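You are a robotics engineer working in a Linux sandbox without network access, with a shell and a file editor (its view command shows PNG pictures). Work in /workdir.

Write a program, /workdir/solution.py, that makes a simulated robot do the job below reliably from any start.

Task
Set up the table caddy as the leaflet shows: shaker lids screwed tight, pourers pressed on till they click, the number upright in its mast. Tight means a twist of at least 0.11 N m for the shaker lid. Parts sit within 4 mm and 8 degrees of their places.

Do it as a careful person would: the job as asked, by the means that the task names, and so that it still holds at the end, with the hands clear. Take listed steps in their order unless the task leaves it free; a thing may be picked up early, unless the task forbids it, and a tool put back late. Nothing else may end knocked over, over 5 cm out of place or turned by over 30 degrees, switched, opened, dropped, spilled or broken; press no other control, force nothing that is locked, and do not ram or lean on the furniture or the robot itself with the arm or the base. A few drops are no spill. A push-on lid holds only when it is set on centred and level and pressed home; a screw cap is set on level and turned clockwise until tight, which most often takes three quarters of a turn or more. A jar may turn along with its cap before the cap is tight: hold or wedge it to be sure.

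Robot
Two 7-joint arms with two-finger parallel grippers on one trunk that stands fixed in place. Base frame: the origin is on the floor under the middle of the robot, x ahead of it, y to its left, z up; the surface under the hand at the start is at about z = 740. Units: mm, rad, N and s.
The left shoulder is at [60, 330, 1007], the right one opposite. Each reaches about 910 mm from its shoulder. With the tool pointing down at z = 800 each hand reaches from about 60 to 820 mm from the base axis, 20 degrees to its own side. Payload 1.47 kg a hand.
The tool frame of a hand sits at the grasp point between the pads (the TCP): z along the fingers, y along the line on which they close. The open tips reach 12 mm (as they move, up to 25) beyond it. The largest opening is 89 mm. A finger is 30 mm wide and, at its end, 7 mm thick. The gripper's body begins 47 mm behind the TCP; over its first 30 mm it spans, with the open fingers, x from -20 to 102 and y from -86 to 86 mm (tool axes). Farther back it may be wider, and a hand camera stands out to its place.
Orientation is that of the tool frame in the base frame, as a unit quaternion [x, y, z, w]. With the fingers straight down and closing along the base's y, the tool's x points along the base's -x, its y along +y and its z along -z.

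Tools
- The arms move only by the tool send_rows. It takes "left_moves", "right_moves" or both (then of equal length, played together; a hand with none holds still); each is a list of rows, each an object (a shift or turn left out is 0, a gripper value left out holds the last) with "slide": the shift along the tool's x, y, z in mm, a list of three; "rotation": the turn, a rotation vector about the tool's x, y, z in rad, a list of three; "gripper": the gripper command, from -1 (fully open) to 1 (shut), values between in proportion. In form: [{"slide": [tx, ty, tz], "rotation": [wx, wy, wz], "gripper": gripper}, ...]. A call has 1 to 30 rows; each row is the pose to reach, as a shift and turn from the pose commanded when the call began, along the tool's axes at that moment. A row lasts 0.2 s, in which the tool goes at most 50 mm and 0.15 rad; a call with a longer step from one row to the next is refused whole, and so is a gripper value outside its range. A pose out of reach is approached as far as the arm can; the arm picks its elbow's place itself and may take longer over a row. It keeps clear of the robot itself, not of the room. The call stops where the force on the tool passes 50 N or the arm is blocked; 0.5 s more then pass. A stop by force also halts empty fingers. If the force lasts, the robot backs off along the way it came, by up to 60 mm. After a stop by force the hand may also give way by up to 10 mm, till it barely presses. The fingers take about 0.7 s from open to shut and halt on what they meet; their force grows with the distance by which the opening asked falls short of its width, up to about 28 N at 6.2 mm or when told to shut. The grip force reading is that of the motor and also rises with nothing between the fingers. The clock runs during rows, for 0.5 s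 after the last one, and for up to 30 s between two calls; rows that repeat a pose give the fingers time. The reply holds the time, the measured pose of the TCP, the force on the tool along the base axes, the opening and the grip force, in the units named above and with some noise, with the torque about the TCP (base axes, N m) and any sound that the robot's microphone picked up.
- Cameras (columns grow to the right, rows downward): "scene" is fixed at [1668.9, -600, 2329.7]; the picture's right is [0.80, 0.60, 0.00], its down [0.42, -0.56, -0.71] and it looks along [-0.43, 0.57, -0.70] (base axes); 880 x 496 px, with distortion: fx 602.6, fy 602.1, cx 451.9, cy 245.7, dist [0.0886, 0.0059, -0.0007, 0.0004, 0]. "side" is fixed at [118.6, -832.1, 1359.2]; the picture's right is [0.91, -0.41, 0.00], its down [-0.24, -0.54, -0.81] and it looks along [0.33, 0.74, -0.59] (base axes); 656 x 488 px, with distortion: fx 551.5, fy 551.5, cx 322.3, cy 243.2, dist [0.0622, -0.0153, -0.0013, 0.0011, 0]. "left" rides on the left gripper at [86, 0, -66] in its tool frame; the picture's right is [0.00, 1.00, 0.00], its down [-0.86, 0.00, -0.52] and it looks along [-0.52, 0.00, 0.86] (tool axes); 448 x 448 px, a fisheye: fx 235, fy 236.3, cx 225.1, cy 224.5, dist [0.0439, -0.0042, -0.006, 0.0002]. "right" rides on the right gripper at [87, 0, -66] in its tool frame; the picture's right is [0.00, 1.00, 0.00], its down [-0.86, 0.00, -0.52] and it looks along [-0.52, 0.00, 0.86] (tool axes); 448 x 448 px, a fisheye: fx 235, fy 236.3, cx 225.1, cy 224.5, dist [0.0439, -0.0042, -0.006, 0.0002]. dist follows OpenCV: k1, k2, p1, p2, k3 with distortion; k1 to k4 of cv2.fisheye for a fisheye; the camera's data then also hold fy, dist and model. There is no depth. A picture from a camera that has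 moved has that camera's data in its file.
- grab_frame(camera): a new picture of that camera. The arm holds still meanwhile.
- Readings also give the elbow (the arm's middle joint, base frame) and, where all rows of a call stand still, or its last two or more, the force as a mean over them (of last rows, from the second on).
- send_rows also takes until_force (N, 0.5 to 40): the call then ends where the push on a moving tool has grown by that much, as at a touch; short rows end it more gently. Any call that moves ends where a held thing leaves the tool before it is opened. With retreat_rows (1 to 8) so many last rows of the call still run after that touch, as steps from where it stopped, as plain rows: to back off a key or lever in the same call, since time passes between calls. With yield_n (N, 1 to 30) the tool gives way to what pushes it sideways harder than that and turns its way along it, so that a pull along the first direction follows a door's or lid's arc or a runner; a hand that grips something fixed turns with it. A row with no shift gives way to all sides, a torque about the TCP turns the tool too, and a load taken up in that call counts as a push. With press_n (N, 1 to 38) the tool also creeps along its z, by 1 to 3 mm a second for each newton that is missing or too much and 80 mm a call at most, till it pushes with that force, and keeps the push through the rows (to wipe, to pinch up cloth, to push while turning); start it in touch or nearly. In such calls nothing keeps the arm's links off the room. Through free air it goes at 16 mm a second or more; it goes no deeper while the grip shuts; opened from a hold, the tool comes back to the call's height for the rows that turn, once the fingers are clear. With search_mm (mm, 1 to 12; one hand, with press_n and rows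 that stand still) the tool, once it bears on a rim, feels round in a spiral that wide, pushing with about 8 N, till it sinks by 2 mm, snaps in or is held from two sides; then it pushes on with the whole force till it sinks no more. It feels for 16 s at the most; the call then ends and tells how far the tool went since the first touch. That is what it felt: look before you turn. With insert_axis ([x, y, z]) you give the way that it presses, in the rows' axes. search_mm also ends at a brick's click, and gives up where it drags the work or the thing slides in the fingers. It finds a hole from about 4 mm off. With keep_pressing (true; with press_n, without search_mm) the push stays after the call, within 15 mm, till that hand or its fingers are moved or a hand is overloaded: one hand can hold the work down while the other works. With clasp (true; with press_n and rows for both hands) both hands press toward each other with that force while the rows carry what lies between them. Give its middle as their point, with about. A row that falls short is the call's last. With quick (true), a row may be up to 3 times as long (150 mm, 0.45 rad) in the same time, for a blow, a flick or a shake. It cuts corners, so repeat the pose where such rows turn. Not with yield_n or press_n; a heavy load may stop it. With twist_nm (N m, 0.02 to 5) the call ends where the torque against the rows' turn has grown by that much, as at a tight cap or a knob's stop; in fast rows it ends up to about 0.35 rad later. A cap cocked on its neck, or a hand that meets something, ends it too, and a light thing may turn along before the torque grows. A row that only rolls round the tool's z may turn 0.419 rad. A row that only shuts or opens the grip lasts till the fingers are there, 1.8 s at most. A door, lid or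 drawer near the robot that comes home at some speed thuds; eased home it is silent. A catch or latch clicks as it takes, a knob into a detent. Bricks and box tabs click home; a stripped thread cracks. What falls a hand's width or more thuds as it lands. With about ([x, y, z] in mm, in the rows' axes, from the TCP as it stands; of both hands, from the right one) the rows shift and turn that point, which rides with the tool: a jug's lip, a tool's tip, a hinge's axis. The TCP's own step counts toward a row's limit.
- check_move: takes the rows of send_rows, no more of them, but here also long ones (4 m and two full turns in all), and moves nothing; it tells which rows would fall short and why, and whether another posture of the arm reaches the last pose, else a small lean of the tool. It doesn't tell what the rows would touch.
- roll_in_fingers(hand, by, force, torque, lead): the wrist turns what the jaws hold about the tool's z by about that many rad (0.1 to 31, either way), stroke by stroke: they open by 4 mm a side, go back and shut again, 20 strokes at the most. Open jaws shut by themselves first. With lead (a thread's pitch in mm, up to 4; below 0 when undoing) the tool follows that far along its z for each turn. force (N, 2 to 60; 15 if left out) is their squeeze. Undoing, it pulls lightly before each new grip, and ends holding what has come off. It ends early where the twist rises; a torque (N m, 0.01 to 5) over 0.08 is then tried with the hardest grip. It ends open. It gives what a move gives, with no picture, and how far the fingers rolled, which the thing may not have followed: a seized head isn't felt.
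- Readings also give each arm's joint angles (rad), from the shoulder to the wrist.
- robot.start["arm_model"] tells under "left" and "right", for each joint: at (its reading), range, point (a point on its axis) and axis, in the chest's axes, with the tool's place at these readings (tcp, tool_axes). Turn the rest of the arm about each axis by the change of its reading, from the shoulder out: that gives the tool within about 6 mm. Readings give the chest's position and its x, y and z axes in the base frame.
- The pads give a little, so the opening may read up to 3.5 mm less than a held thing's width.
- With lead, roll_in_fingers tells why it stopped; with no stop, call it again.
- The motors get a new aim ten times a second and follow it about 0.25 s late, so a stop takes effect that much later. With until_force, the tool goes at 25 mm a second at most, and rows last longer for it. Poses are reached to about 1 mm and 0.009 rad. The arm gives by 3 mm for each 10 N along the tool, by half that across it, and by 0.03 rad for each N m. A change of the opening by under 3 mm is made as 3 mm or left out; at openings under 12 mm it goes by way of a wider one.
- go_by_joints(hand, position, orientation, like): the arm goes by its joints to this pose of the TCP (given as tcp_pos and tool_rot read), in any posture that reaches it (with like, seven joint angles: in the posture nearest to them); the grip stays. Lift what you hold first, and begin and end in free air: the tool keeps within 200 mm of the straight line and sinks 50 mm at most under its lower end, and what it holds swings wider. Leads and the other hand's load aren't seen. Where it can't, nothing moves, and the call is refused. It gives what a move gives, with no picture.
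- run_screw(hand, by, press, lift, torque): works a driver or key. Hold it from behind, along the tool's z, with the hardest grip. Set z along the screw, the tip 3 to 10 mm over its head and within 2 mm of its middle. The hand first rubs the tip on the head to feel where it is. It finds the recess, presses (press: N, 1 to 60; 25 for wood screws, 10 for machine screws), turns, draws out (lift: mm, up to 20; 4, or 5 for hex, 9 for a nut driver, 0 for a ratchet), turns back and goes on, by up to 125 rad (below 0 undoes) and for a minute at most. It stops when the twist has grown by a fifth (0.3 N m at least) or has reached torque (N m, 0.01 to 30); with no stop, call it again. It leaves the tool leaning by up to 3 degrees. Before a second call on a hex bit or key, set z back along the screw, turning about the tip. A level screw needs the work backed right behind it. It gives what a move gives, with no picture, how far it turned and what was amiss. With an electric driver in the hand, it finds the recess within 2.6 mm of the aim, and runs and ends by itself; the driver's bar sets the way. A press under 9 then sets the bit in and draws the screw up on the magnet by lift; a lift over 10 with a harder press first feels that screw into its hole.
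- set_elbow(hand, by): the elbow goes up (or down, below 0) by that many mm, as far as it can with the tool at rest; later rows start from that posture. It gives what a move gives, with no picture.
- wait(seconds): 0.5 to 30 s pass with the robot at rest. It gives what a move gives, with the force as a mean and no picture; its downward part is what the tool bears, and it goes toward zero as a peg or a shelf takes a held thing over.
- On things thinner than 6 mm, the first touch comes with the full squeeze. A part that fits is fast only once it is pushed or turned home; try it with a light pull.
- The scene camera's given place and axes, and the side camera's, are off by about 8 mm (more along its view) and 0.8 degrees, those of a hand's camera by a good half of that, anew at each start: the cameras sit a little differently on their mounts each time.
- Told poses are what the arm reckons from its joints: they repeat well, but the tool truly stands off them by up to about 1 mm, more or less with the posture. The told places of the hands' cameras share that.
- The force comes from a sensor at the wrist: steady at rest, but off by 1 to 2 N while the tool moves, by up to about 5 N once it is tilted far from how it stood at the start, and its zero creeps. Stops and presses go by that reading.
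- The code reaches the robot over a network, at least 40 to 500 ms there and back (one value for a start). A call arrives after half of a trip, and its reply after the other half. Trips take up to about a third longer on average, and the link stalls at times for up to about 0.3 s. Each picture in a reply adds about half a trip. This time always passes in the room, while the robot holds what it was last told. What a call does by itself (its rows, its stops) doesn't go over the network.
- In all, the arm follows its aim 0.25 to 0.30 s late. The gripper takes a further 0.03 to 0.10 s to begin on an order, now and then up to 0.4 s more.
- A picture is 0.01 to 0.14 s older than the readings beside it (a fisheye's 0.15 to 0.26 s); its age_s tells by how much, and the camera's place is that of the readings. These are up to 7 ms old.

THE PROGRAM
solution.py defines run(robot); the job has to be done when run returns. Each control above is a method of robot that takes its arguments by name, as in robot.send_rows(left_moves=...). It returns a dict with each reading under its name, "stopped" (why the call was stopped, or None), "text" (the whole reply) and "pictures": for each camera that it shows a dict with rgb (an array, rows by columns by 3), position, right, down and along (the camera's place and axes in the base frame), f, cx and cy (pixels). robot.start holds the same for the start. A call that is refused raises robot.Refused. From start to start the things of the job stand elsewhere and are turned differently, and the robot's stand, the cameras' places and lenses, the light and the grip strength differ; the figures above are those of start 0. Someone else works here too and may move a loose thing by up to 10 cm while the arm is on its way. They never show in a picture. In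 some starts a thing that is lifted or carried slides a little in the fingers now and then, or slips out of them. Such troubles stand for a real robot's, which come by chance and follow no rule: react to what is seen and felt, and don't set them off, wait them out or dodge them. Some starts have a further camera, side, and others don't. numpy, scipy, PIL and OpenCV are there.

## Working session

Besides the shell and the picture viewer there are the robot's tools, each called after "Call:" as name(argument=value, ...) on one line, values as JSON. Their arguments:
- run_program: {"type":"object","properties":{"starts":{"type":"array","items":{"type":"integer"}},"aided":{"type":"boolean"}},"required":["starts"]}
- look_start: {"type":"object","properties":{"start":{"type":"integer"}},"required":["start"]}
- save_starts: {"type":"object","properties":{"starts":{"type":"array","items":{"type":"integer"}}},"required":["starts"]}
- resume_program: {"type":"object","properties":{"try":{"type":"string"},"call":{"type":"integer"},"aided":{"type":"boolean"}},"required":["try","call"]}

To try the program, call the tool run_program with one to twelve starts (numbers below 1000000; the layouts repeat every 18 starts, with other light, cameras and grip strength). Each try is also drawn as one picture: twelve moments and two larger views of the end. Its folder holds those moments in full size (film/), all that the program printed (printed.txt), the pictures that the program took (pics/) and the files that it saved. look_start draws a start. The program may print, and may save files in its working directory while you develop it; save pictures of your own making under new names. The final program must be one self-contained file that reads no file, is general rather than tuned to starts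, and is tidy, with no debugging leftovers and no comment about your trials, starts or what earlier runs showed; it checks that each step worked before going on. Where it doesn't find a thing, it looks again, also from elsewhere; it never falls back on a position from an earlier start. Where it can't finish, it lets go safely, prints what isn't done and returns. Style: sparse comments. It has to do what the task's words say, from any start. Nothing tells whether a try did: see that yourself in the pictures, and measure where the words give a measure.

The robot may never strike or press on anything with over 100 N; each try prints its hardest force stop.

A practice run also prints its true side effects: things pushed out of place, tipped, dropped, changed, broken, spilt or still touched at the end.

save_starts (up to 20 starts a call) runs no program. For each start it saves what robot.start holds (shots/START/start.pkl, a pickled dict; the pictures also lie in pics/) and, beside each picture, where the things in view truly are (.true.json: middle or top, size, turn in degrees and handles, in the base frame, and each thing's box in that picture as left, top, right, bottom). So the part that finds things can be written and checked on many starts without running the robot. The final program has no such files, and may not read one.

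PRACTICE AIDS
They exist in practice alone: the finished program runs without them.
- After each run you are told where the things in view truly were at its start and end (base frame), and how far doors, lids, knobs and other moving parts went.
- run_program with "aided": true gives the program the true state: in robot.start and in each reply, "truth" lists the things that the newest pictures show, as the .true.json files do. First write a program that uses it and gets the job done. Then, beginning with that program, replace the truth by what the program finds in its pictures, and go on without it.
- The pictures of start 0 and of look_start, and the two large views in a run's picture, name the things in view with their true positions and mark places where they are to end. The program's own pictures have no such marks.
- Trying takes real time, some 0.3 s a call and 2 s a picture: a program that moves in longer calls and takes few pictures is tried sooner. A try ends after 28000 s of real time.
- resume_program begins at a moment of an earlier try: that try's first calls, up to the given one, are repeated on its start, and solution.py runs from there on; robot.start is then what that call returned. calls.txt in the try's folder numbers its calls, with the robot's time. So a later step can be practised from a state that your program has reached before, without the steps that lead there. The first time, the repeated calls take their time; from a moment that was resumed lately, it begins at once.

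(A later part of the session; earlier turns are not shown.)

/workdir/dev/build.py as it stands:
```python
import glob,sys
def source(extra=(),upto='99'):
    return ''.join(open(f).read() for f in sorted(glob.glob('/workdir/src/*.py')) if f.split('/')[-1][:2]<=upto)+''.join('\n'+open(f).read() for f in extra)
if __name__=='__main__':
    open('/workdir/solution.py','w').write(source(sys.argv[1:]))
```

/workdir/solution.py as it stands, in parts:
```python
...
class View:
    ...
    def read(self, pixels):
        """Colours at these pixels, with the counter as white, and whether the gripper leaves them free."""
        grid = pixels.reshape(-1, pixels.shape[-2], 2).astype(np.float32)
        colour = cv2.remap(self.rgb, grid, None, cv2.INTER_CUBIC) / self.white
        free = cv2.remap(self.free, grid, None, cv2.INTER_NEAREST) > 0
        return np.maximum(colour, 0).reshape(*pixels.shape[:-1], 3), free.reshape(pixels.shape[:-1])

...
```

```bash
cd /workdir && cat /tmp/m3.py; echo ------; cat /tmp/m1.py; echo ------; cat dev/mock.py; echo -----; cat dev/trace.py; ls /tmp/*.pkl
```

```text
from mock import *
SC=scenes(); C=pickle.load(open('/tmp/hard.pkl','rb')); ims=[]; n=0; t0=time.time()
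for k,(s,name,p,F) in enumerate(C):
    job=Mock(SC[s]); t=job.upto(name); t.base=None; t.position,t.frame=p,F
    ps=pushes(job.hands,t,job.scene.but(t),job.scene.counter); n+=bool(ps)
    if not ps or len(sys.argv)>1:
        x,y=np.meshgrid(np.arange(150,-150,-1.5)+p[0],np.arange(150,-150,-1.5)+p[1],indexing='ij'); im=np.zeros(x.shape+(3,))
        for z in(745,765,790,825,880):
            P=np.dstack([x,y,0*x+z]); im+=45*(np.min([o.distance(P) for o in job.scene.but(t)],0)<0)[...,None]
        for z in(742,746,750,755): im[t.distance(np.dstack([x,y,0*x+z]))<0]=(255,60,60)
        uv=lambda q:(int((150+p[1]-q[1])/1.5),int((150+p[0]-q[0])/1.5)); im=np.ascontiguousarray(im.astype(np.uint8))
        cv2.polylines(im,[np.array([uv(q[0]) for q in job.scene.counter])],True,(0,120,0))
        if ps: cv2.arrowedLine(im,uv(ps[0][2]),uv(ps[0][3]),(255,255,0))
        ims.append(label(im,f'{k} L{s}'+(' %.0f'%ps[0][0] if ps else '')))
print(n,'of',len(C),(time.time()-t0)/len(C)); mont(ims,8)
------
from mock import *
# lids and pourers dropped anywhere near their way, with pushes played out ideally
SC=scenes(); rng=np.random.default_rng(int(sys.argv[1])); N={}
def _push(s,thing):
    ps=pushes(s.hands,thing,s.scene.but(thing),s.scene.counter)
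    if not ps: s.log.append('NOPUSH'); s.stuck=True; return
    s.robot.width=0; Job.push_clear(s,thing); c,h,a,b=ps[0]; w=unit((b-a)[:3]); mid=thing.point(z=SOLIDS[thing.kind][0][4]/2)
    tip=b[:3]+tool_of(b)@[-15*np.sign(b[4]),0,25]; thing.position=thing.position+((tip-mid)@w+25)*w; s.log.append('PUSH(%.1f)'%c)
Mock.push_clear=_push
_sc=Job.shift_clear
def _shift(s,t): r=_sc(s,t); s.log.append('SHIFT' if r else 'noshift'); return r
Mock.shift_clear=_shift
for s in map(int,sys.argv[2:]):
    o=f'{s} '
    for name,pitch in((('lid','herbs'),180),(('lid','herbs'),0),(('pourer','vinegar'),116),(('pourer','vinegar'),90)):
        job=Mock(SC[s]); job.stuck=False; t=job.upto(name); a=t.position[:2]; t.base=None; goal=job.goal(*name,**MANNER[t.kind]); t0=time.time()
        for _ in range(2000):
            t.position,t.frame=resting(t.kind,pitch)(np.r_[a+rng.uniform(0,1)*(goal.place[:2]-a)+rng.normal(0,45,2),rng.uniform(0,2*PI)])
            pts=np.array([t.point(z=z) for z in np.linspace(0,SOLIDS[t.kind][-1][4],6)]); rr=np.array([15,15,15,3,3,3]) if t.kind=='pourer' else 23.5
            g=min((x.distance(pts)-rr).min() for x in job.scene.but(t))
            if 0<g<20 and inside(job.scene.counter,t.position)>-30: break
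        p=np.round(t.position[:2]); r='FAIL'
        for k in range(3):
            try: m=job.fetch([t],goal); job.bring(m.hand,goal,m.set_yaw); r=''; break
            except Trouble as e:
                if job.stuck or 'no grasp' not in str(e): r='FAIL '+str(e)[:30]; break
        o+=f"| {t.kind}{pitch} {p if r else ''} {' '.join(job.log)} {r} {time.time()-t0:.0f}s "
    print(o,flush=True)
------
from h import *
import os,copy
def scenes():
    if os.path.exists('scenes.pkl'): return pickle.load(open('scenes.pkl','rb'))
    out={}
    for s in STARTS:
        vs,T=survey(s); sc=Scene(); sc.take_stock(vs,fit(vs,caddy_shape,standing(TABLE),find_caddy(vs,COUNTER),(6,6,3*DEG)))
        out[s%18]=[(t.name,t.kind,t.position,t.frame,t.base and t.base.name) for t in sc.things]; print(s,sc.lacking(),flush=True)
    pickle.dump(out,open('scenes.pkl','wb')); return out
class Robot:
    class Refused(Exception): pass
    def __init__(s):
        s.start={'chest position':[0,0,1007],'stopped':None}; s.state=s.start; s.job=None; s.calls=0
        for h,y in(('left',450),('right',-450)): s.state.update({h+'_tcp_pos':[310,y,1050],h+'_tool_rot':Rotation.from_matrix(axes(np.sign(y)*50*DEG,0.)).as_quat(),h+'_grip_width':OPEN,h+'_ft_force':[0,0,0],h+'_wrist_torque':[0,0,0],h+'_joint angles':[0]*7,h+'_elbow':[0,0,2000]})
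    def send_rows(s,left_moves=None,right_moves=None,**o):
        h='left' if left_moves else 'right'; rows=left_moves or right_moves; hand=s.job.hands[h=='right']; st=s.state=dict(s.state); s.calls+=1
        p,R=hand.aim; r=rows[-1]; p=p+R@r.get('slide',[0,0,0]); R=R@Rotation.from_rotvec(r.get('rotation',[0,0,0])).as_matrix()
        st[h+'_tcp_pos']=p; st[h+'_tool_rot']=Rotation.from_matrix(R).as_quat()
        st[h+'_joint angles']=[0]*6+[hand.side*hand.posture(np.r_[p,angles_of(R)[:2]])[2]]
        if 'gripper' in rows[0]: st[h+'_grip_width']=s.width if rows[0]['gripper']==1 else (1-rows[0]['gripper'])/2*OPEN
        return st
    def check_move(s,**k): return {'text':''}
class Mock(Job):
    def __init__(s,things):
        s.robot=Robot(); Job.__init__(s,s.robot); s.robot.job=s; s.log=[]; sc=s.scene
        sc.things=[Thing(*copy.deepcopy(t[:4])) for t in things]
        for t,d in zip(sc.things,things): t.base=d[4] and sc.get(d[4])
        sc.counter=cv2.convexHull(np.float32([t.position[:2] for t in sc.things if t.kind!='leaflet']))
        sc.measure=sc.measure_held=sc.tipped_over=lambda *a,**k:None; sc.still_there=lambda *a:True
        sc.things.append(Thing('shelf','shelf',sc.get('leaflet').position+SHELF_BEHIND_LEAFLET,np.eye(3)))
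        for h in s.hands: h.look=lambda:None
    def seize(s,m): s.robot.width=m.thing.width; s.log.append('%s%d:%.0f(%.1f)'%(m.hand.name[0],m.thing.pitch,m.lean/DEG,m.cost)); Job.seize(s,m)
    def seat(s,thing,base):
        b=s.scene.get(base); thing.base=b; thing.position=b.point(*SEATS[thing.name][base]); thing.frame=b.frame
    def upto(s,name):
        for n,b in [(j,'caddy') for j in SHAKERS]+[('lid',j) for j in SHAKERS]+[(j,'caddy') for j in CRUETS]+[('pourer',j) for j in CRUETS]+[('mast','caddy'),('card','mast')]:
            t=[t for t in s.scene.things if t.name==n and (t.base is None or t.base.kind=='holder')][0]
            if (n,b)==name: return t
            s.seat(t,b)
MANNER={'shaker':dict(rise=36),'cruet':dict(rise=36),'lid':dict(rise=22,back=40,sweep=6),'pourer':dict(rise=30),'mast':dict(turns=(0,PI),rise=36),'card':dict(turns=(0,PI),rise=32,back=45)}
if __name__=='__main__':
    SC=scenes(); rng=np.random.default_rng(int(sys.argv[1]))
    for s in map(int,sys.argv[2:]):
        o=f'{s} '
        for name,pitch in((('chili','caddy'),90),(('lid','herbs'),180),(('vinegar','caddy'),90),(('pourer','vinegar'),116),(('mast','caddy'),90),(('card','mast'),90)):
            job=Mock(SC[s]); t=job.upto(name); a=t.position[:2]; t.base=None; goal=job.goal(*name,**MANNER[t.kind]); t0=time.time()
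            for _ in range(200):
                t.position,t.frame=resting(t.kind,pitch)(np.r_[a+rng.uniform(0,1)*(goal.place[:2]-a)+rng.normal(0,35,2),rng.uniform(0,2*PI)])
                pts=np.array([t.point(z=z) for z in np.linspace(0,SOLIDS[t.kind][-1][4],6)])
                if min(x.distance(pts).min() for x in job.scene.but(t))>SOLIDS[t.kind][-1 if t.kind in FLAT else 0][0]+3: break
            try: m=job.fetch([t],goal); job.bring(m.hand,goal,m.set_yaw); r=''
            except Trouble as e: r='FAIL '+str(e)[:20]
            o+=f"| {t.kind} {' '.join(job.log)} {r} {time.time()-t0:.0f}s "
        print(o,flush=True)
-----
import pickle as _pk, time as _time, traceback as _tb, copy as _cp
np.set_printoptions(precision=1,suppress=True,linewidth=200)
_LOG=[]; _FITS=[]; _F=open('notes.txt','w'); _S={'truth':None,'calls':0,'clock':0}
def note(*a): print(f"[{_S['calls']} {_S['clock']:.0f}s]",*a,file=_F,flush=True)
class _Proxy:
    def __init__(s,r): s._r=r; s.start=r.start; s.Refused=r.Refused
    def __getattr__(s,n):
        def f(**k):
            try: r=getattr(s._r,n)(**k)
            except s.Refused as e: note('REFUSED',n,str(e)[:200]); raise
            _S['calls']+=1; _S['clock']=r.get('clock',_S['clock'])
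            if n=='grab_frame': _S['pic']=r['pictures'][k['camera']]; _S['truth']=r.get('truth')
            elif n=='check_move':
                if 'fall short' in r['text']: note('  check:',r['text'][:260].replace('\n',' '))
            else:
                h='left' if 'left_moves' in k or k.get('hand')=='left' else 'right'; rows=k.get(h+'_moves',[])
                o={a:(np.round(b,2).tolist() if a!='keep_pressing' else b) for a,b in k.items() if not a.endswith('_moves') and a not in('insert_axis','hand')}
                if rows and 'gripper' in rows[0]: o['g']=round(rows[0]['gripper'],2)
                x={a:b for a,b in r.items() if a=='heard' or 'out of reach' in a or 'went since' in a}
                R=Rotation.from_quat(r[h+'_tool_rot']).as_matrix()
                note('   >',h[0],len(rows),o or '',np.array(r[h+'_tcp_pos']),'%.1f %.1f'%(np.degrees(np.arctan2(R[0,1],-R[1,1])),np.degrees(np.arctan2(R[2,0],-R[2,2]))),'F',r[h+'_ft_force'],'Tz',r[h+'_wrist_torque'][2],'w',r[h+'_grip_width'],'j67',r[h+'_joint angles'][5:],(r['stopped'] or '').split('):')[-1][:60],x or '')
            return r
        return f
def _wrap(cls,name,after=None,before=None):
    f=getattr(cls,name) if cls else globals()[name]
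    def g(*a,**k):
        if before: before(*a,**k)
        r=f(*a,**k)
        if after: after(r,*a,**k)
        return r
    setattr(cls,name,g) if cls else globals().__setitem__(name,g)
def _look(v,h):
    v.index=len(_LOG); v.truth=_S['truth']; note('  look',v.index)
    _LOG.append(dict(cam=h.name,tag=_S.get('tag',''),pic=_S['pic'],state={k:x for k,x in h.reply.items() if k not in('pictures','truth','text')},truth=_S['truth'],mount=h.mount.copy(),white=v.white))
_NM={'caddy':'table caddy','holder':'number holder','mast':'number mast','card':'table number card','lid':'shaker lid','herbs':'herb shaker'}
def _err(thing,pos,fr,T):
    n=_NM.get(thing.name,thing.name if thing.kind=='pourer' else thing.name+' '+thing.kind); c=[t for t in T or [] if t['name']==n]
    if not c or thing.kind in('leaflet','shelf'): return ''
    mid=pos+fr[:,2]*SOLIDS[thing.kind][-1][4]/2; t=min(c,key=lambda t:np.linalg.norm(mid-t['centre']))
    return f"err {mid-t['centre']} tilt {np.degrees(np.arccos(min(1,fr[2,2]))):.1f}/{t['tilt']}"
def _track(r,sc,thing,views,span,yaw=0.,start=None):
    v=views[-1]; _FITS.append(dict(view=v.index,views=[w.index for w in views],kind=thing.kind,name=thing.name,position=r.position,frame=r.frame,score=r.score,span=span,yaw=yaw,start=(thing.position,thing.frame),things=[(t.name,t.kind,t.position,t.frame) for t in sc.things if t is not thing]))
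    if _S.get('quiet'): return
    note('  fit',len(_FITS)-1,thing.name,'v',v.index,span,'score %.2f seen %.2f'%(r.score,r.seen),'d',(r.position-thing.position)@spin(yaw),_err(thing,r.position,r.frame,v.truth))
def _held(r,sc,hand,view):
    _S['quiet']=False; t=hand.held; F=_FITS[-14:]
    note('  HELD',len(_FITS)-13,t.name,'v',view.index,' '.join('%.2f'%f['score'] for f in F[1::2]),'d',(t.position-F[0]['start'][0])@spin(hand.pose[3]),_err(t,t.position,t.frame,view.truth))
_wrap(Scene,'measure_held',_held,lambda *a:_S.update(quiet=True))
_wrap(Hand,'look',_look); _wrap(Scene,'track',_track)
_wrap(None,'calibrate',lambda r,*a:note('calibrate',r[0],r[1],np.round(r[2],2).tolist()))
_wrap(Scene,'take_stock',lambda r,sc,views,c:note('stock',sc.lacking(),' '.join(f"{t.name}{'*' if t.base else ''}{'/%d'%t.pitch if t.pitch else ''}({t.position[0]:.0f},{t.position[1]:.0f})" for t in sc.things)))
_wrap(Worker,'seize',None,lambda s,m:note('TAKE',m.thing.name,m.hand.name,'cost %.1f yaw %.0f lean %.0f set %.0f'%(m.cost,*np.degrees([m.yaw,m.lean,m.set_yaw]))))
_wrap(Worker,'works',lambda r,s,m,g:r or note('  no way',m.thing.name,m.hand.name,'cost %.1f yaw %.0f lean %.0f set %.0f'%(m.cost,*np.degrees([m.yaw,m.lean,m.set_yaw]))))
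for _n in('seat_jar','screw_lid','press_pourer','seat_mast','slot_card','put_down','bring','tighten','confirm','enter_slot','inspect','draw_tight','press_home','clear','restage','shift_clear','push_clear','caught','put_back','follow_caddy','grip_again','lay_down'):
    if hasattr(Job,_n): _wrap(Job,_n,None,lambda s,*a,_n=_n,**k:(note('==',_n,*[x if isinstance(x,str) else getattr(x,'name','') for x in a]),_S.update(tag=_n)))
_wrap(Hand,'back_out',None,lambda *a:note('== back_out'))
_wrap(Job,'twist',lambda r,*a:note('  twist %.3f'%r))
def _tinit(s,*a): Exception.__init__(s,*a); _S['quiet']=False; note('TROUBLE',type(s).__name__,getattr(a[0],'name',a[0]) if a else '')
Trouble.__init__=_tinit
_run=run
def run(robot):
    t=_time.time()
    try: _run(_Proxy(robot))
    except Exception: note(_tb.format_exc()); print('EXC',_tb.format_exc()[-300:])
    finally: note('end real %.0f'%(_time.time()-t)); _pk.dump(_LOG,open('log.pkl','wb')); _pk.dump(_FITS,open('fits.pkl','wb'))
/tmp/hard.pkl
/tmp/mast.pkl
/tmp/rows.pkl
```

```bash
cd /workdir && cat dev/x5.py; echo ------; cat dev/ed.py; echo -----; cat dev/starts.py; cat /tmp/d.py; cat n.sh
```

```text
def _which(robot):
    c=[t for t in robot.start['truth'] if t['name']=='table caddy'][0]['centre']
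    return min(_CADDY,key=lambda s:np.linalg.norm(np.array(_CADDY[s])-c))
_TODROP=[]; _RNG=np.random.default_rng(5); _JOB=[]
_follow=Hand.follow
def _dropping(self,poses,**o):
    t=self.held
    if t and _S.get('tag')=='bring' and t.kind in _TODROP and not getattr(_S.get('last'),'kind',0)==-1 and len(poses)>3 and not o and np.linalg.norm((poses[-1]-poses[0])[:2])>60 and _S.get('n',{}).get(t.kind)!=len(_JOB[0].steps()):
        caddy=_JOB[0].scene.get('caddy'); far=[k for k,p in enumerate(poses[:18]) if k>0 and (_OVER or caddy.distance(np.r_[p[:2],750])>55)] or [1]
        k=int(_RNG.choice(far)); _TODROP.remove(t.kind); _S.setdefault('n',{})[t.kind]=len(_JOB[0].steps())
        rows=self.rows(poses[:k+1]); rows[k-1]['gripper']=max(1-2*(self.opening+10)/OPEN,-1); self.held=None; t.base=None
        note('DROP',t.name,poses[k]); self.call(rows); self.call([{}]*3); self.call([{'gripper':1}]); raise Trouble('dropped')
    return _follow(self,poses,**o)
Hand.follow=_dropping
def _run(robot):
    _TODROP.extend(_DROPS.get(_which(robot),())); _JOB.append(Job(robot)); _JOB[0].work()
------
def sub(p,a,b,new):
    p='/workdir/'+p; s=open(p).read(); i=s.index(a); j=s.index(b,i) if b else len(s); open(p,'w').write(s[:i]+new+s[j:])
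def rep(p,a,b):
    p='/workdir/'+p; s=open(p).read(); assert s.count(a)==1,(p,a,s.count(a)); open(p,'w').write(s.replace(a,b))
B,V,FI,MO,FD,H,S,P,M,J,T='src/10_base.py src/20_view.py src/25_fit.py src/30_models.py src/35_find.py src/40_hand.py src/50_scene.py src/60_plan.py src/70_moves.py src/80_job.py dev/trace.py'.split()
-----
_CADDY={0: [349.0, -108.0, 756.0], 1: [629.0, -37.0, 756.0], 2: [580.0, 44.0, 756.0], 3: [498.0, -48.0, 756.0], 4: [419.0, -40.0, 756.0], 5: [529.0, -35.0, 756.0], 6: [641.0, -28.0, 756.0], 7: [555.0, 10.0, 756.0], 8: [644.0, 13.0, 756.0], 9: [672.0, -42.0, 756.0], 10: [513.0, -77.0, 756.0], 11: [691.0, -72.0, 756.0], 12: [581.0, -135.0, 756.0], 13: [669.0, 117.0, 756.0], 14: [660.0, -37.0, 756.0], 15: [455.0, -55.0, 756.0], 16: [525.0, -142.0, 756.0], 17: [651.0, -31.0, 756.0]}
_OVER=False
_DROPS={6:['shaker','shaker','lid','pourer'],7:['lid','lid','lid','mast'],8:['cruet','cruet','pourer','card'],9:['shaker','lid','mast','card'],10:['lid','lid','cruet','mast'],11:['shaker','cruet','pourer','card']}
#!/bin/bash
# n.sh RUN [from [to]] : brief notes; with from: all lines of these calls
for d in /workdir/runs/$1*; do echo "--- $d"
if [ -z "$2" ]; then grep -E "TROUBLE|DROP|Error|REFUSED|end real|== (restage|follow_caddy|grip_again|put_back|lay_down|inspect)" $d/notes.txt | sed 's/TROUBLE //; s/Trouble //' | cut -c1-110 | tr '\n' ';'; echo
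elif [ "$2" = s ]; then grep -E "==|TAKE|TROUBLE|DROP|calibrate|Error|no way|REFUSED|end real|stock" $d/notes.txt | grep -vE "== (bring|confirm|clear)" | awk -v a=${3:-0} -v b=${4:-99999} '{n=substr($1,2)+0; if(n>=a&&n<=b)print}' | cut -c1-260
else awk -v a=$2 -v b=${3:-99999} '{n=substr($1,2)+0; if(n>=a&&n<=b)print}' $d/notes.txt | sed 's/the force on the tool changed by as much as was asked.*/FORCE/; s/  */ /g' | cut -c1-200; fi; done
```

```bash
cd /workdir && python3 dev/build.py dev/trace.py && python3 -c "import ast;ast.parse(open('solution.py').read())" && cd dev && PYTHONPATH=.:$PYTHONPATH timeout 400 python3 mock.py 3 0 5 11 2>&1 | cut -c1-400
```

```text
Traceback (most recent call last):
  File "/workdir/dev/mock.py", line 51, in <module>
    try: m=job.fetch([t],goal); job.bring(m.hand,goal,m.set_yaw); r=''
           ~~~~~~~~~^^^^^^^^^^
  File "/tmp/sol.py", line 1481, in fetch
    self.push_clear(things[0])
    ~~~~~~~~~~~~~~~^^^^^^^^^^^
  File "/tmp/sol.py", line 1456, in push_clear
    hand.grip(0)
    ~~~~~~~~~^^^
  File "/tmp/sol.py", line 849, in grip
    self.call([{'gripper': 1 - 2 * opening / OPEN}])
    ~~~~~~~~~^^^^^^^^^^^^^^^^^^^^^^^^^^^^^^^^^^^^^^^
  File "/tmp/sol.py", line 805, in call
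    self.reply = self.robot.send_rows(**{f'{self.name}_moves': rows}, **options)
                 ~~~~~~~~~~~~~~~~~~~~^^^^^^^^^^^^^^^^^^^^^^^^^^^^^^^^^^^^^^^^^^^
  File "/workdir/dev/mock.py", line 20, in send_rows
    if 'gripper' in rows[0]: st[h+'_grip_width']=s.width if rows[0]['gripper']==1 else (1-rows[0]['gripper'])/2*OPEN
                                                 ^^^^^^^
AttributeError: 'Robot' object has no attribute 'width'
```

Call:
run_program(starts=[100,101,102,103,104,105,106,107,108,109,110,111], aided=false)

```text
start 100: the program ran to its end; ended at 965 s after 555 calls; force stops 0; side effects: none; picture: runs/036_start100/film.png
truly, at the start (base frame, mm): table caddy middle [513.0, -77.0, 756.0], turned -157.0 degrees; cheese shaker middle [473.0, 332.0, 777.0], turned -149.0 degrees; chili shaker middle [523.0, 191.0, 777.0], turned 154.0 degrees; herb shaker middle [636.0, 86.0, 777.0], turned 25.0 degrees; oil cruet middle [514.0, 109.0, 793.0], turned -145.0 degrees; vinegar cruet middle [445.0, 207.0, 793.0], turned -121.0 degrees; number mast middle [683.0, -138.0, 815.0], turned -92.0 degrees; table number card middle [680.0, -223.0, 776.0], turned -92.0 degrees; shaker lid middle [548.0, -379.0, 749.0], turned 23.0 degrees; shaker lid middle [472.0, -324.0, 749.0], turned -179.0 degrees; shaker lid middle [591.0, -281.0, 749.0], turned 152.0 degrees; pourer middle [499.0, -231.0, 755.0], turned -21.0 degrees; pourer middle [385.0, -238.0, 755.0], turned -159.0 degrees; number holder middle [681.0, -183.0, 751.0], turned -92.0 degrees
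truly, at the end (base frame, mm): table caddy middle [514.0, -76.0, 756.0], turned -156.0 degrees; cheese shaker middle [563.0, -16.0, 785.0], turned -171.0 degrees; chili shaker middle [500.0, -45.0, 785.0], turned -147.0 degrees; herb shaker middle [437.0, -72.0, 785.0], turned 11.0 degrees; oil cruet middle [592.0, -82.0, 801.0], turned -125.0 degrees; vinegar cruet middle [467.0, -138.0, 801.0], turned -121.0 degrees; number mast middle [529.0, -111.0, 818.0], turned -156.0 degrees; table number card middle [530.0, -110.0, 907.0], turned -156.0 degrees; shaker lid middle [500.0, -45.0, 819.0], turned -151.0 degrees; shaker lid middle [437.0, -72.0, 819.0], turned 10.0 degrees; shaker lid middle [563.0, -16.0, 819.0], turned -70.0 degrees; pourer middle [467.0, -138.0, 863.0], turned -80.0 degrees; pourer middle [592.0, -82.0, 863.0], turned 76.0 degrees; portion collar middle [490.0, 480.0, 746.0], turned -90.0 degrees; portion collar middle [490.0, 545.0, 746.0], turned -90.0 degrees; guide bush middle [500.0, 620.0, 747.0], turned -90.0 degrees

start 101: the program ran to its end; ended at 2292 s after 1301 calls; force stops 0; side effects: none; picture: runs/036_start101/film.png
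truly, at the start (base frame, mm): table caddy middle [691.0, -72.0, 756.0], turned 91.0 degrees; cheese shaker middle [683.0, 161.0, 777.0], turned -29.0 degrees; chili shaker middle [598.0, 321.0, 777.0], turned -148.0 degrees; herb shaker middle [732.0, 285.0, 777.0], turned 131.0 degrees; oil cruet middle [513.0, 173.0, 793.0], turned 89.0 degrees; vinegar cruet middle [520.0, 30.0, 793.0], turned -72.0 degrees; number mast middle [704.0, -237.0, 815.0], turned -98.0 degrees; table number card middle [692.0, -321.0, 776.0], turned -98.0 degrees; shaker lid middle [743.0, -418.0, 749.0], turned 73.0 degrees; shaker lid middle [849.0, -204.0, 749.0], turned 140.0 degrees; shaker lid middle [572.0, -270.0, 749.0], turned 29.0 degrees; pourer middle [537.0, -151.0, 755.0], turned 42.0 degrees; pourer middle [547.0, -85.0, 755.0], turned 143.0 degrees; number holder middle [697.0, -282.0, 751.0], turned -98.0 degrees
truly, at the end (base frame, mm): table caddy middle [688.0, -65.0, 756.0], turned 89.0 degrees; cheese shaker middle [721.0, -133.0, 785.0], turned 65.0 degrees; chili shaker middle [722.0, -66.0, 785.0], turned -172.0 degrees; herb shaker middle [725.0, 3.0, 785.0], turned 97.0 degrees; oil cruet middle [650.0, -132.0, 801.0], turned 69.0 degrees; vinegar cruet middle [653.0, 4.0, 801.0], turned -72.0 degrees; number mast middle [652.0, -64.0, 818.0], turned -91.0 degrees; table number card middle [654.0, -64.0, 907.0], turned -91.0 degrees; shaker lid middle [725.0, 3.0, 819.0], turned 123.0 degrees; shaker lid middle [722.0, -66.0, 819.0], turned 2.0 degrees; shaker lid middle [721.0, -133.0, 819.0], turned 45.0 degrees; pourer middle [653.0, 4.0, 863.0], turned 157.0 degrees; pourer middle [650.0, -132.0, 863.0], turned 131.0 degrees; portion collar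 middle [590.0, 480.0, 746.0], turned -90.0 degrees; portion collar middle [590.0, 545.0, 746.0], turned -90.0 degrees
Trouble: the cheese cannot be set down as it is held
Trouble: the cheese cannot be set down as it is held
Trouble: the lid slipped out of the hand
Trouble: the lid is not where it was
Trouble: the lid is not where it was
Trouble: the lid is not where it was
Trouble: the lid slipped out of the hand
Trouble: the hand cannot turn back

start 102: the program ran to its end; ended at 1867 s after 1023 calls; force stops 0; side effects: none; picture: runs/036_start102/film.png
truly, at the start (base frame, mm): table caddy middle [581.0, -135.0, 756.0], turned -84.0 degrees; cheese shaker middle [505.0, 233.0, 777.0], turned 123.0 degrees; chili shaker middle [607.0, 62.0, 777.0], turned 62.0 degrees; herb shaker middle [418.0, -51.0, 777.0], turned 113.0 degrees; oil cruet middle [526.0, 82.0, 793.0], turned 47.0 degrees; vinegar cruet middle [433.0, 54.0, 793.0], turned -69.0 degrees; number mast middle [539.0, -298.0, 815.0], turned -94.0 degrees; table number card middle [534.0, -383.0, 776.0], turned -94.0 degrees; shaker lid middle [420.0, -286.0, 749.0], turned 84.0 degrees; shaker lid middle [481.0, -526.0, 749.0], turned 39.0 degrees; shaker lid middle [378.0, -364.0, 749.0], turned -144.0 degrees; pourer middle [638.0, -512.0, 755.0], turned 126.0 degrees; pourer middle [405.0, -187.0, 755.0], turned 39.0 degrees; number holder middle [536.0, -343.0, 751.0], turned -94.0 degrees; caddy leaflet middle [788.0, -87.0, 873.0], turned -88.0 degrees; pump knob middle [540.0, 335.0, 751.0], turned -90.0 degrees
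truly, at the end (base frame, mm): table caddy middle [586.0, -138.0, 756.0], turned -82.0 degrees; cheese shaker middle [542.0, -76.0, 785.0], turned 108.0 degrees; chili shaker middle [553.0, -143.0, 785.0], turned 13.0 degrees; herb shaker middle [560.0, -211.0, 785.0], turned 63.0 degrees; oil cruet middle [615.0, -65.0, 801.0], turned 45.0 degrees; vinegar cruet middle [633.0, -201.0, 801.0], turned -66.0 degrees; number mast middle [624.0, -134.0, 818.0], turned -82.0 degrees; table number card middle [623.0, -135.0, 907.0], turned -82.0 degrees; shaker lid middle [560.0, -211.0, 819.0], turned -55.0 degrees; shaker lid middle [542.0, -76.0, 819.0], turned -153.0 degrees; shaker lid middle [553.0, -143.0, 819.0], turned 135.0 degrees; pourer middle [633.0, -201.0, 863.0], turned -62.0 degrees; pourer middle [615.0, -65.0, 863.0], turned 79.0 degrees; portion collar middle [440.0, 445.0, 746.0], turned -90.0 degrees; portion collar middle [440.0, 380.0, 746.0], turned -90.0 degrees; guide bush middle [450.0, 520.0, 747.0], turned -90.0 degrees
Trouble: not found: card
Trouble: the lid is not where it was
Trouble: the card is not where it was
Trouble: the card is not where it was

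start 103: the program ran to its end; ended at 2607 s after 1320 calls; force stops 0; side effects: none; picture: runs/036_start103/film.png
truly, at the start (base frame, mm): table caddy middle [669.0, 116.0, 756.0], turned 92.0 degrees; cheese shaker middle [487.0, 231.0, 777.0], turned 74.0 degrees; chili shaker middle [595.0, 327.0, 777.0], turned -149.0 degrees; herb shaker middle [509.0, 52.0, 777.0], turned -123.0 degrees; oil cruet middle [803.0, 291.0, 793.0], turned -161.0 degrees; vinegar cruet middle [727.0, 329.0, 793.0], turned -54.0 degrees; number mast middle [625.0, -135.0, 815.0], turned -57.0 degrees; table number card middle [672.0, -206.0, 776.0], turned -57.0 degrees; shaker lid middle [825.0, -296.0, 749.0], turned -157.0 degrees; shaker lid middle [520.0, -185.0, 749.0], turned 0.0 degrees; shaker lid middle [571.0, -335.0, 749.0], turned 105.0 degrees; pourer middle [522.0, -53.0, 755.0], turned -34.0 degrees; pourer middle [769.0, -394.0, 755.0], turned 86.0 degrees; number holder middle [650.0, -173.0, 751.0], turned -57.0 degrees
truly, at the end (base frame, mm): table caddy middle [668.0, 116.0, 756.0], turned 92.0 degrees; cheese shaker middle [705.0, 50.0, 785.0], turned -123.0 degrees; chili shaker middle [703.0, 118.0, 785.0], turned -168.0 degrees; herb shaker middle [699.0, 185.0, 785.0], turned 169.0 degrees; oil cruet middle [633.0, 47.0, 801.0], turned -131.0 degrees; vinegar cruet middle [629.0, 183.0, 801.0], turned -53.0 degrees; number mast middle [618.0, -142.0, 832.0], turned -57.0 degrees; table number card middle [672.0, -207.0, 776.0], turned -56.0 degrees; shaker lid middle [699.0, 185.0, 819.0], turned -55.0 degrees; shaker lid middle [703.0, 118.0, 819.0], turned 168.0 degrees; shaker lid middle [705.0, 50.0, 819.0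], turned -3.0 degrees; pourer middle [633.0, 47.0, 863.0], turned 158.0 degrees; pourer middle [629.0, 183.0, 863.0], turned 137.0 degrees; portion collar middle [540.0, 480.0, 746.0], turned -90.0 degrees; portion collar middle [540.0, 545.0, 746.0], turned -90.0 degrees; guide bush middle [550.0, 620.0, 747.0], turned -90.0 degrees
Trouble: no grasp takes the pourer to its place
Trouble: the pourer is not where it was
Trouble: the pourer is not where it was
Trouble: the pourer is not where it was
Trouble: the mast does not go in
Trouble: the mast does not go in
Trouble: the mast does not go in
Trouble: the mast does not go in
Trouble: the mast does not go in
Trouble: the mast does not go in
Trouble: the mast does not go in
Trouble: the mast does not go in
Not done: mast in its socket; number card in the mast; final check

start 104: the program ran to its end; ended at 1151 s after 661 calls; force stops 0; side effects: none; picture: runs/036_start104/film.png
truly, at the start (base frame, mm): table caddy middle [660.0, -37.0, 756.0], turned -81.0 degrees; cheese shaker middle [648.0, 138.0, 777.0], turned 61.0 degrees; chili shaker middle [504.0, 98.0, 777.0], turned -36.0 degrees; herb shaker middle [696.0, 262.0, 777.0], turned -124.0 degrees; oil cruet middle [589.0, 268.0, 793.0], turned -13.0 degrees; vinegar cruet middle [725.0, 161.0, 793.0], turned -11.0 degrees; number mast middle [667.0, -216.0, 815.0], turned -99.0 degrees; table number card middle [654.0, -300.0, 776.0], turned -99.0 degrees; shaker lid middle [515.0, 12.0, 749.0], turned 80.0 degrees; shaker lid middle [567.0, -222.0, 749.0], turned -95.0 degrees; shaker lid middle [497.0, -184.0, 749.0], turned -5.0 degrees; pourer middle [497.0, -111.0, 755.0], turned 86.0 degrees; pourer middle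 [640.0, -411.0, 755.0], turned 26.0 degrees; number holder middle [660.0, -260.0, 751.0], turned -99.0 degrees; portion collar middle [540.0, 480.0, 746.0], turned -90.0 degrees; pump knob middle [640.0, 435.0, 751.0], turned -90.0 degrees
truly, at the end (base frame, mm): table caddy middle [644.0, -49.0, 756.0], turned -88.0 degrees; cheese shaker middle [607.0, 18.0, 785.0], turned 34.0 degrees; chili shaker middle [608.0, -51.0, 785.0], turned -68.0 degrees; herb shaker middle [612.0, -118.0, 785.0], turned 148.0 degrees; oil cruet middle [679.0, 20.0, 801.0], turned -71.0 degrees; vinegar cruet middle [684.0, -116.0, 801.0], turned 38.0 degrees; number mast middle [681.0, -48.0, 818.0], turned -88.0 degrees; table number card middle [681.0, -49.0, 907.0], turned -88.0 degrees; shaker lid middle [607.0, 18.0, 819.0], turned -45.0 degrees; shaker lid middle [608.0, -51.0, 819.0], turned 54.0 degrees; shaker lid middle [612.0, -118.0, 819.0], turned -154.0 degrees; pourer middle [679.0, 20.0, 863.0], turned 146.0 degrees; pourer middle [684.0, -116.0, 863.0], turned 132.0 degrees; portion collar middle [540.0, 480.0, 746.0], turned -90.0 degrees; portion collar middle [540.0, 545.0, 746.0], turned -90.0 degrees; guide bush middle [550.0, 620.0, 747.0], turned -90.0 degrees
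Trouble: the right hand was stopped: stopped in row 17 (right hand): the arm was blocked (forearm on something outside); the commanded pose is now the measured one

start 105: the program ran to its end; ended at 1885 s after 1037 calls; force stops 0; side effects: none; picture: runs/036_start105/film.png
truly, at the start (base frame, mm): table caddy middle [455.0, -55.0, 756.0], turned -94.0 degrees; cheese shaker middle [445.0, 192.0, 777.0], turned -73.0 degrees; chili shaker middle [328.0, 71.0, 777.0], turned 16.0 degrees; herb shaker middle [492.0, 275.0, 777.0], turned -109.0 degrees; oil cruet middle [486.0, 102.0, 793.0], turned -147.0 degrees; vinegar cruet middle [343.0, 215.0, 793.0], turned -17.0 degrees; number mast middle [516.0, -218.0, 815.0], turned -89.0 degrees; table number card middle [517.0, -303.0, 776.0], turned -89.0 degrees; shaker lid middle [401.0, -390.0, 749.0], turned 31.0 degrees; shaker lid middle [302.0, -307.0, 749.0], turned -113.0 degrees; shaker lid middle [304.0, -43.0, 749.0], turned 73.0 degrees; pourer middle [606.0, -287.0, 755.0], turned -69.0 degrees; pourer middle [373.0, -198.0, 755.0], turned -4.0 degrees; number holder middle [517.0, -263.0, 751.0], turned -89.0 degrees; caddy leaflet middle [666.0, 65.0, 873.0], turned -92.0 degrees; pump knob middle [440.0, 435.0, 751.0], turned -90.0 degrees
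truly, at the end (base frame, mm): table caddy middle [455.0, -56.0, 756.0], turned -94.0 degrees; cheese shaker middle [425.0, 14.0, 785.0], turned -83.0 degrees; chili shaker middle [420.0, -54.0, 785.0], turned -39.0 degrees; herb shaker middle [417.0, -121.0, 785.0], turned -129.0 degrees; oil cruet middle [498.0, 10.0, 801.0], turned -146.0 degrees; vinegar cruet middle [489.0, -127.0, 801.0], turned -22.0 degrees; number mast middle [493.0, -58.0, 818.0], turned -94.0 degrees; table number card middle [492.0, -59.0, 907.0], turned -93.0 degrees; shaker lid middle [420.0, -54.0, 819.0], turned -59.0 degrees; shaker lid middle [417.0, -121.0, 819.0], turned 146.0 degrees; shaker lid middle [425.0, 14.0, 819.0], turned -107.0 degrees; pourer middle [498.0, 10.0, 863.0], turned -50.0 degrees; pourer middle [489.0, -127.0, 863.0], turned 43.0 degrees; portion collar middle [340.0, 480.0, 746.0], turned -90.0 degrees; portion collar middle [340.0, 545.0, 746.0], turned -90.0 degrees; pump knob middle [440.0, 435.0, 751.0], turned -90.0 degrees
Trouble: the herbs cannot be set down as it is held
Trouble: the lid is not where it was
Trouble: the right hand was stopped: stopped in row 5 (right hand): the held thing left the tool; the commanded pose is now the measured one
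Trouble: the right hand was stopped: stopped in row 5 (right hand): the held thing left the tool; the commanded pose is now the measured one
Trouble: the right hand has no way there

start 106: the program ran to its end; ended at 1022 s after 616 calls; force stops 0; side effects: none; picture: runs/036_start106/film.png
truly, at the start (base frame, mm): table caddy middle [525.0, -142.0, 756.0], turned -92.0 degrees; cheese shaker middle [432.0, 80.0, 777.0], turned -168.0 degrees; chili shaker middle [379.0, -81.0, 777.0], turned 109.0 degrees; herb shaker middle [455.0, 227.0, 777.0], turned 50.0 degrees; oil cruet middle [592.0, 167.0, 793.0], turned -15.0 degrees; vinegar cruet middle [643.0, -148.0, 793.0], turned -96.0 degrees; number mast middle [567.0, -349.0, 815.0], turned -96.0 degrees; table number card middle [558.0, -434.0, 776.0], turned -96.0 degrees; shaker lid middle [390.0, -518.0, 749.0], turned -91.0 degrees; shaker lid middle [373.0, -221.0, 749.0], turned 50.0 degrees; shaker lid middle [545.0, -557.0, 749.0], turned -152.0 degrees; pourer middle [710.0, -511.0, 755.0], turned 90.0 degrees; pourer middle [653.0, -300.0, 755.0], turned 86.0 degrees; number holder middle [562.0, -394.0, 751.0], turned -96.0 degrees; pump knob middle [540.0, 335.0, 751.0], turned -90.0 degrees
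truly, at the end (base frame, mm): table caddy middle [526.0, -142.0, 756.0], turned -92.0 degrees; cheese shaker middle [492.0, -73.0, 785.0], turned -175.0 degrees; chili shaker middle [491.0, -142.0, 785.0], turned 88.0 degrees; herb shaker middle [488.0, -209.0, 785.0], turned 52.0 degrees; oil cruet middle [566.0, -74.0, 801.0], turned -15.0 degrees; vinegar cruet middle [560.0, -211.0, 801.0], turned -97.0 degrees; number mast middle [563.0, -143.0, 818.0], turned -92.0 degrees; table number card middle [565.0, -143.0, 907.0], turned -92.0 degrees; shaker lid middle [488.0, -209.0, 819.0], turned -137.0 degrees; shaker lid middle [492.0, -73.0, 819.0], turned -139.0 degrees; shaker lid middle [491.0, -142.0, 819.0], turned 68.0 degrees; pourer middle [566.0, -74.0, 863.0], turned -53.0 degrees; pourer middle [560.0, -211.0, 863.0], turned -39.0 degrees; portion collar middle [440.0, 445.0, 746.0], turned -90.0 degrees; portion collar middle [440.0, 380.0, 746.0], turned -90.0 degrees; guide bush middle [450.0, 520.0, 747.0], turned -90.0 degrees
Trouble: the herbs is not where it was

start 107: the program ran to its end; ended at 1116 s after 651 calls; force stops 0; side effects: none; picture: runs/036_start107/film.png
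truly, at the start (base frame, mm): table caddy middle [651.0, -31.0, 756.0], turned -97.0 degrees; cheese shaker middle [547.0, 135.0, 777.0], turned -6.0 degrees; chili shaker middle [497.0, 210.0, 777.0], turned 177.0 degrees; herb shaker middle [467.0, 104.0, 777.0], turned -14.0 degrees; oil cruet middle [633.0, 167.0, 793.0], turned 150.0 degrees; vinegar cruet middle [727.0, 251.0, 793.0], turned 134.0 degrees; number mast middle [709.0, -274.0, 815.0], turned -90.0 degrees; table number card middle [708.0, -359.0, 776.0], turned -90.0 degrees; shaker lid middle [552.0, -273.0, 749.0], turned 34.0 degrees; shaker lid middle [598.0, -188.0, 749.0], turned -107.0 degrees; shaker lid middle [439.0, 28.0, 749.0], turned -64.0 degrees; pourer middle [625.0, -433.0, 755.0], turned 94.0 degrees; pourer middle [516.0, -58.0, 755.0], turned 149.0 degrees; number holder middle [709.0, -319.0, 751.0], turned -90.0 degrees; portion collar middle [540.0, 430.0, 746.0], turned -90.0 degrees; pump knob middle [640.0, 385.0, 751.0], turned -90.0 degrees
truly, at the end (base frame, mm): table caddy middle [648.0, -31.0, 756.0], turned -98.0 degrees; cheese shaker middle [623.0, 42.0, 785.0], turned -19.0 degrees; chili shaker middle [614.0, -25.0, 785.0], turned 2.0 degrees; herb shaker middle [605.0, -93.0, 785.0], turned -41.0 degrees; oil cruet middle [694.0, 32.0, 801.0], turned 150.0 degrees; vinegar cruet middle [676.0, -103.0, 801.0], turned 153.0 degrees; number mast middle [685.0, -36.0, 818.0], turned -98.0 degrees; table number card middle [687.0, -37.0, 907.0], turned -98.0 degrees; shaker lid middle [614.0, -25.0, 819.0], turned 40.0 degrees; shaker lid middle [605.0, -93.0, 819.0], turned -121.0 degrees; shaker lid middle [623.0, 42.0, 819.0], turned 103.0 degrees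; pourer middle [694.0, 32.0, 863.0], turned 149.0 degrees; pourer middle [676.0, -103.0, 863.0], turned -101.0 degrees; portion collar middle [540.0, 430.0, 746.0], turned -90.0 degrees; portion collar middle [540.0, 495.0, 746.0], turned -90.0 degrees; guide bush middle [550.0, 570.0, 747.0], turned -90.0 degrees
Trouble: the cheese is not where it was

start 108: the program ran to its end; ended at 1398 s after 864 calls; force stops 0; side effects: none; picture: runs/036_start108/film.png
truly, at the start (base frame, mm): table caddy middle [349.0, -108.0, 756.0], turned 173.0 degrees; cheese shaker middle [357.0, 268.0, 777.0], turned 34.0 degrees; chili shaker middle [524.0, 119.0, 777.0], turned 66.0 degrees; herb shaker middle [332.0, 129.0, 777.0], turned -65.0 degrees; oil cruet middle [370.0, 24.0, 793.0], turned 67.0 degrees; vinegar cruet middle [510.0, -9.0, 793.0], turned -47.0 degrees; number mast middle [503.0, -246.0, 815.0], turned -96.0 degrees; table number card middle [494.0, -330.0, 776.0], turned -96.0 degrees; shaker lid middle [322.0, -335.0, 749.0], turned -35.0 degrees; shaker lid middle [577.0, -235.0, 749.0], turned 84.0 degrees; shaker lid middle [410.0, -291.0, 749.0], turned -101.0 degrees; pourer middle [300.0, -265.0, 755.0], turned 7.0 degrees; pourer middle [383.0, -478.0, 755.0], turned 168.0 degrees; caddy leaflet middle [692.0, 30.0, 873.0], turned -88.0 degrees; number holder middle [498.0, -290.0, 751.0], turned -96.0 degrees
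truly, at the end (base frame, mm): table caddy middle [349.0, -113.0, 756.0], turned 171.0 degrees; cheese shaker middle [421.0, -89.0, 785.0], turned 17.0 degrees; chili shaker middle [353.0, -80.0, 785.0], turned 23.0 degrees; herb shaker middle [286.0, -68.0, 785.0], turned 180.0 degrees; oil cruet middle [411.0, -161.0, 801.0], turned 67.0 degrees; vinegar cruet middle [277.0, -138.0, 801.0], turned -46.0 degrees; number mast middle [343.0, -150.0, 818.0], turned 171.0 degrees; table number card middle [343.0, -150.0, 907.0], turned -9.0 degrees; shaker lid middle [353.0, -80.0, 819.0], turned 123.0 degrees; shaker lid middle [421.0, -89.0, 819.0], turned -93.0 degrees; shaker lid middle [286.0, -68.0, 819.0], turned 26.0 degrees; pourer middle [411.0, -161.0, 863.0], turned -151.0 degrees; pourer middle [277.0, -138.0, 863.0], turned -52.0 degrees; portion collar middle [340.0, 480.0, 746.0], turned -90.0 degrees; portion collar middle [340.0, 545.0, 746.0], turned -90.0 degrees; pump knob middle [440.0, 435.0, 751.0], turned -90.0 degrees
Trouble: the lid is not where it was
Trouble: the right hand was stopped: stopped in row 11 (right hand): the arm was blocked (forearm on something outside); the commanded pose is now the measured one
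Trouble: the right hand was stopped: stopped in row 13 (right hand): the arm was blocked (forearm on something outside); the commanded pose is now the measured one
Trouble: the right hand was stopped: stopped in row 14 (right hand): the arm was blocked (forearm on something outside); the commanded pose is now the measured one

start 109: the program ran to its end; ended at 1072 s after 635 calls; force stops 0; side effects: none; picture: runs/036_start109/film.png
truly, at the start (base frame, mm): table caddy middle [629.0, -37.0, 756.0], turned -91.0 degrees; cheese shaker middle [749.0, -54.0, 777.0], turned 104.0 degrees; chili shaker middle [596.0, 263.0, 777.0], turned 101.0 degrees; herb shaker middle [720.0, 146.0, 777.0], turned 130.0 degrees; oil cruet middle [488.0, -92.0, 793.0], turned 13.0 degrees; vinegar cruet middle [559.0, 171.0, 793.0], turned -119.0 degrees; number mast middle [723.0, -267.0, 815.0], turned -110.0 degrees; table number card middle [693.0, -346.0, 776.0], turned -110.0 degrees; shaker lid middle [441.0, 86.0, 749.0], turned -144.0 degrees; shaker lid middle [574.0, -315.0, 749.0], turned 63.0 degrees; shaker lid middle [483.0, -210.0, 749.0], turned -44.0 degrees; pourer middle [467.0, -442.0, 755.0], turned -171.0 degrees; pourer middle [572.0, -199.0, 755.0], turned -145.0 degrees; number holder middle [707.0, -309.0, 751.0], turned -110.0 degrees; caddy leaflet middle [898.0, 19.0, 873.0], turned -90.0 degrees
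truly, at the end (base frame, mm): table caddy middle [627.0, -36.0, 756.0], turned -91.0 degrees; cheese shaker middle [593.0, 33.0, 785.0], turned -89.0 degrees; chili shaker middle [592.0, -35.0, 785.0], turned -20.0 degrees; herb shaker middle [592.0, -105.0, 785.0], turned -82.0 degrees; oil cruet middle [664.0, 32.0, 801.0], turned 13.0 degrees; vinegar cruet middle [665.0, -104.0, 801.0], turned -149.0 degrees; number mast middle [665.0, -37.0, 818.0], turned -91.0 degrees; table number card middle [664.0, -37.0, 907.0], turned -91.0 degrees; shaker lid middle [593.0, 33.0, 819.0], turned -125.0 degrees; shaker lid middle [592.0, -35.0, 819.0], turned 143.0 degrees; shaker lid middle [592.0, -105.0, 819.0], turned 97.0 degrees; pourer middle [665.0, -104.0, 863.0], turned -84.0 degrees; pourer middle [664.0, 32.0, 863.0], turned 143.0 degrees; portion collar middle [540.0, 480.0, 746.0], turned -90.0 degrees; portion collar middle [540.0, 545.0, 746.0], turned -90.0 degrees; guide bush middle [550.0, 620.0, 747.0], turned -90.0 degrees
Trouble: the mast is not seen well in the hand

start 110: the program ran to its end; ended at 1363 s after 804 calls; force stops 0; side effects: none; picture: runs/036_start110/film.png
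truly, at the start (base frame, mm): table caddy middle [580.0, 44.0, 756.0], turned 3.0 degrees; cheese shaker middle [564.0, -154.0, 777.0], turned 171.0 degrees; chili shaker middle [623.0, 349.0, 777.0], turned -175.0 degrees; herb shaker middle [654.0, -143.0, 777.0], turned 123.0 degrees; oil cruet middle [704.0, 274.0, 793.0], turned 93.0 degrees; vinegar cruet middle [753.0, 166.0, 793.0], turned -63.0 degrees; number mast middle [719.0, -248.0, 815.0], turned -79.0 degrees; table number card middle [735.0, -332.0, 776.0], turned -79.0 degrees; shaker lid middle [504.0, -320.0, 749.0], turned -142.0 degrees; shaker lid middle [501.0, -416.0, 749.0], turned -140.0 degrees; shaker lid middle [610.0, -361.0, 749.0], turned 131.0 degrees; pourer middle [530.0, -247.0, 755.0], turned 161.0 degrees; pourer middle [746.0, -98.0, 755.0], turned -55.0 degrees
truly, at the end (base frame, mm): table caddy middle [580.0, 42.0, 756.0], turned 3.0 degrees; cheese shaker middle [514.0, 2.0, 785.0], turned 119.0 degrees; chili shaker middle [581.0, 8.0, 785.0], turned 15.0 degrees; herb shaker middle [649.0, 12.0, 785.0], turned 104.0 degrees; oil cruet middle [511.0, 76.0, 801.0], turned 104.0 degrees; vinegar cruet middle [647.0, 82.0, 801.0], turned -108.0 degrees; number mast middle [579.0, 78.0, 818.0], turned 3.0 degrees; table number card middle [579.0, 79.0, 907.0], turned 3.0 degrees; shaker lid middle [649.0, 12.0, 819.0], turned -51.0 degrees; shaker lid middle [581.0, 8.0, 819.0], turned -133.0 degrees; shaker lid middle [514.0, 2.0, 819.0], turned -96.0 degrees; pourer middle [511.0, 76.0, 863.0], turned 137.0 degrees; pourer middle [647.0, 82.0, 863.0], turned 157.0 degrees; portion collar middle [540.0, 480.0, 746.0], turned -90.0 degrees; portion collar middle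 [540.0, 545.0, 746.0], turned -90.0 degrees; guide bush middle [550.0, 620.0, 747.0], turned -90.0 degrees
Trouble: the chili is not where it was
Trouble: the lid slipped out of the hand

start 111: the program ran to its end; ended at 1130 s after 623 calls; force stops 0; side effects: none; picture: runs/036_start111/film.png
truly, at the start (base frame, mm): table caddy middle [498.0, -48.0, 756.0], turned 88.0 degrees; cheese shaker middle [489.0, 168.0, 777.0], turned 15.0 degrees; chili shaker middle [412.0, 196.0, 777.0], turned -75.0 degrees; herb shaker middle [283.0, 123.0, 777.0], turned 125.0 degrees; oil cruet middle [359.0, 62.0, 793.0], turned 22.0 degrees; vinegar cruet middle [310.0, 210.0, 793.0], turned 14.0 degrees; number mast middle [505.0, -220.0, 815.0], turned -90.0 degrees; table number card middle [505.0, -305.0, 776.0], turned -90.0 degrees; shaker lid middle [330.0, -439.0, 749.0], turned -76.0 degrees; shaker lid middle [376.0, -269.0, 749.0], turned 50.0 degrees; shaker lid middle [328.0, -33.0, 749.0], turned 146.0 degrees; pourer middle [269.0, -279.0, 755.0], turned -43.0 degrees; pourer middle [627.0, -269.0, 755.0], turned 25.0 degrees; number holder middle [505.0, -265.0, 751.0], turned -90.0 degrees; caddy leaflet middle [688.0, 18.0, 873.0], turned -91.0 degrees
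truly, at the end (base frame, mm): table caddy middle [498.0, -47.0, 756.0], turned 89.0 degrees; cheese shaker middle [532.0, -116.0, 785.0], turned -34.0 degrees; chili shaker middle [533.0, -48.0, 785.0], turned -84.0 degrees; herb shaker middle [533.0, 20.0, 785.0], turned 78.0 degrees; oil cruet middle [460.0, -114.0, 801.0], turned 20.0 degrees; vinegar cruet middle [463.0, 22.0, 801.0], turned 14.0 degrees; number mast middle [461.0, -47.0, 818.0], turned -91.0 degrees; table number card middle [462.0, -48.0, 907.0], turned -91.0 degrees; shaker lid middle [533.0, 20.0, 819.0], turned -147.0 degrees; shaker lid middle [532.0, -116.0, 819.0], turned 144.0 degrees; shaker lid middle [533.0, -48.0, 819.0], turned -37.0 degrees; pourer middle [460.0, -114.0, 863.0], turned 131.0 degrees; pourer middle [463.0, 22.0, 863.0], turned 129.0 degrees; portion collar middle [340.0, 480.0, 746.0], turned -90.0 degrees; portion collar middle [340.0, 545.0, 746.0], turned -90.0 degrees; pump knob middle [440.0, 435.0, 751.0], turned -90.0 degrees
Trouble: the chili is not where it was
```

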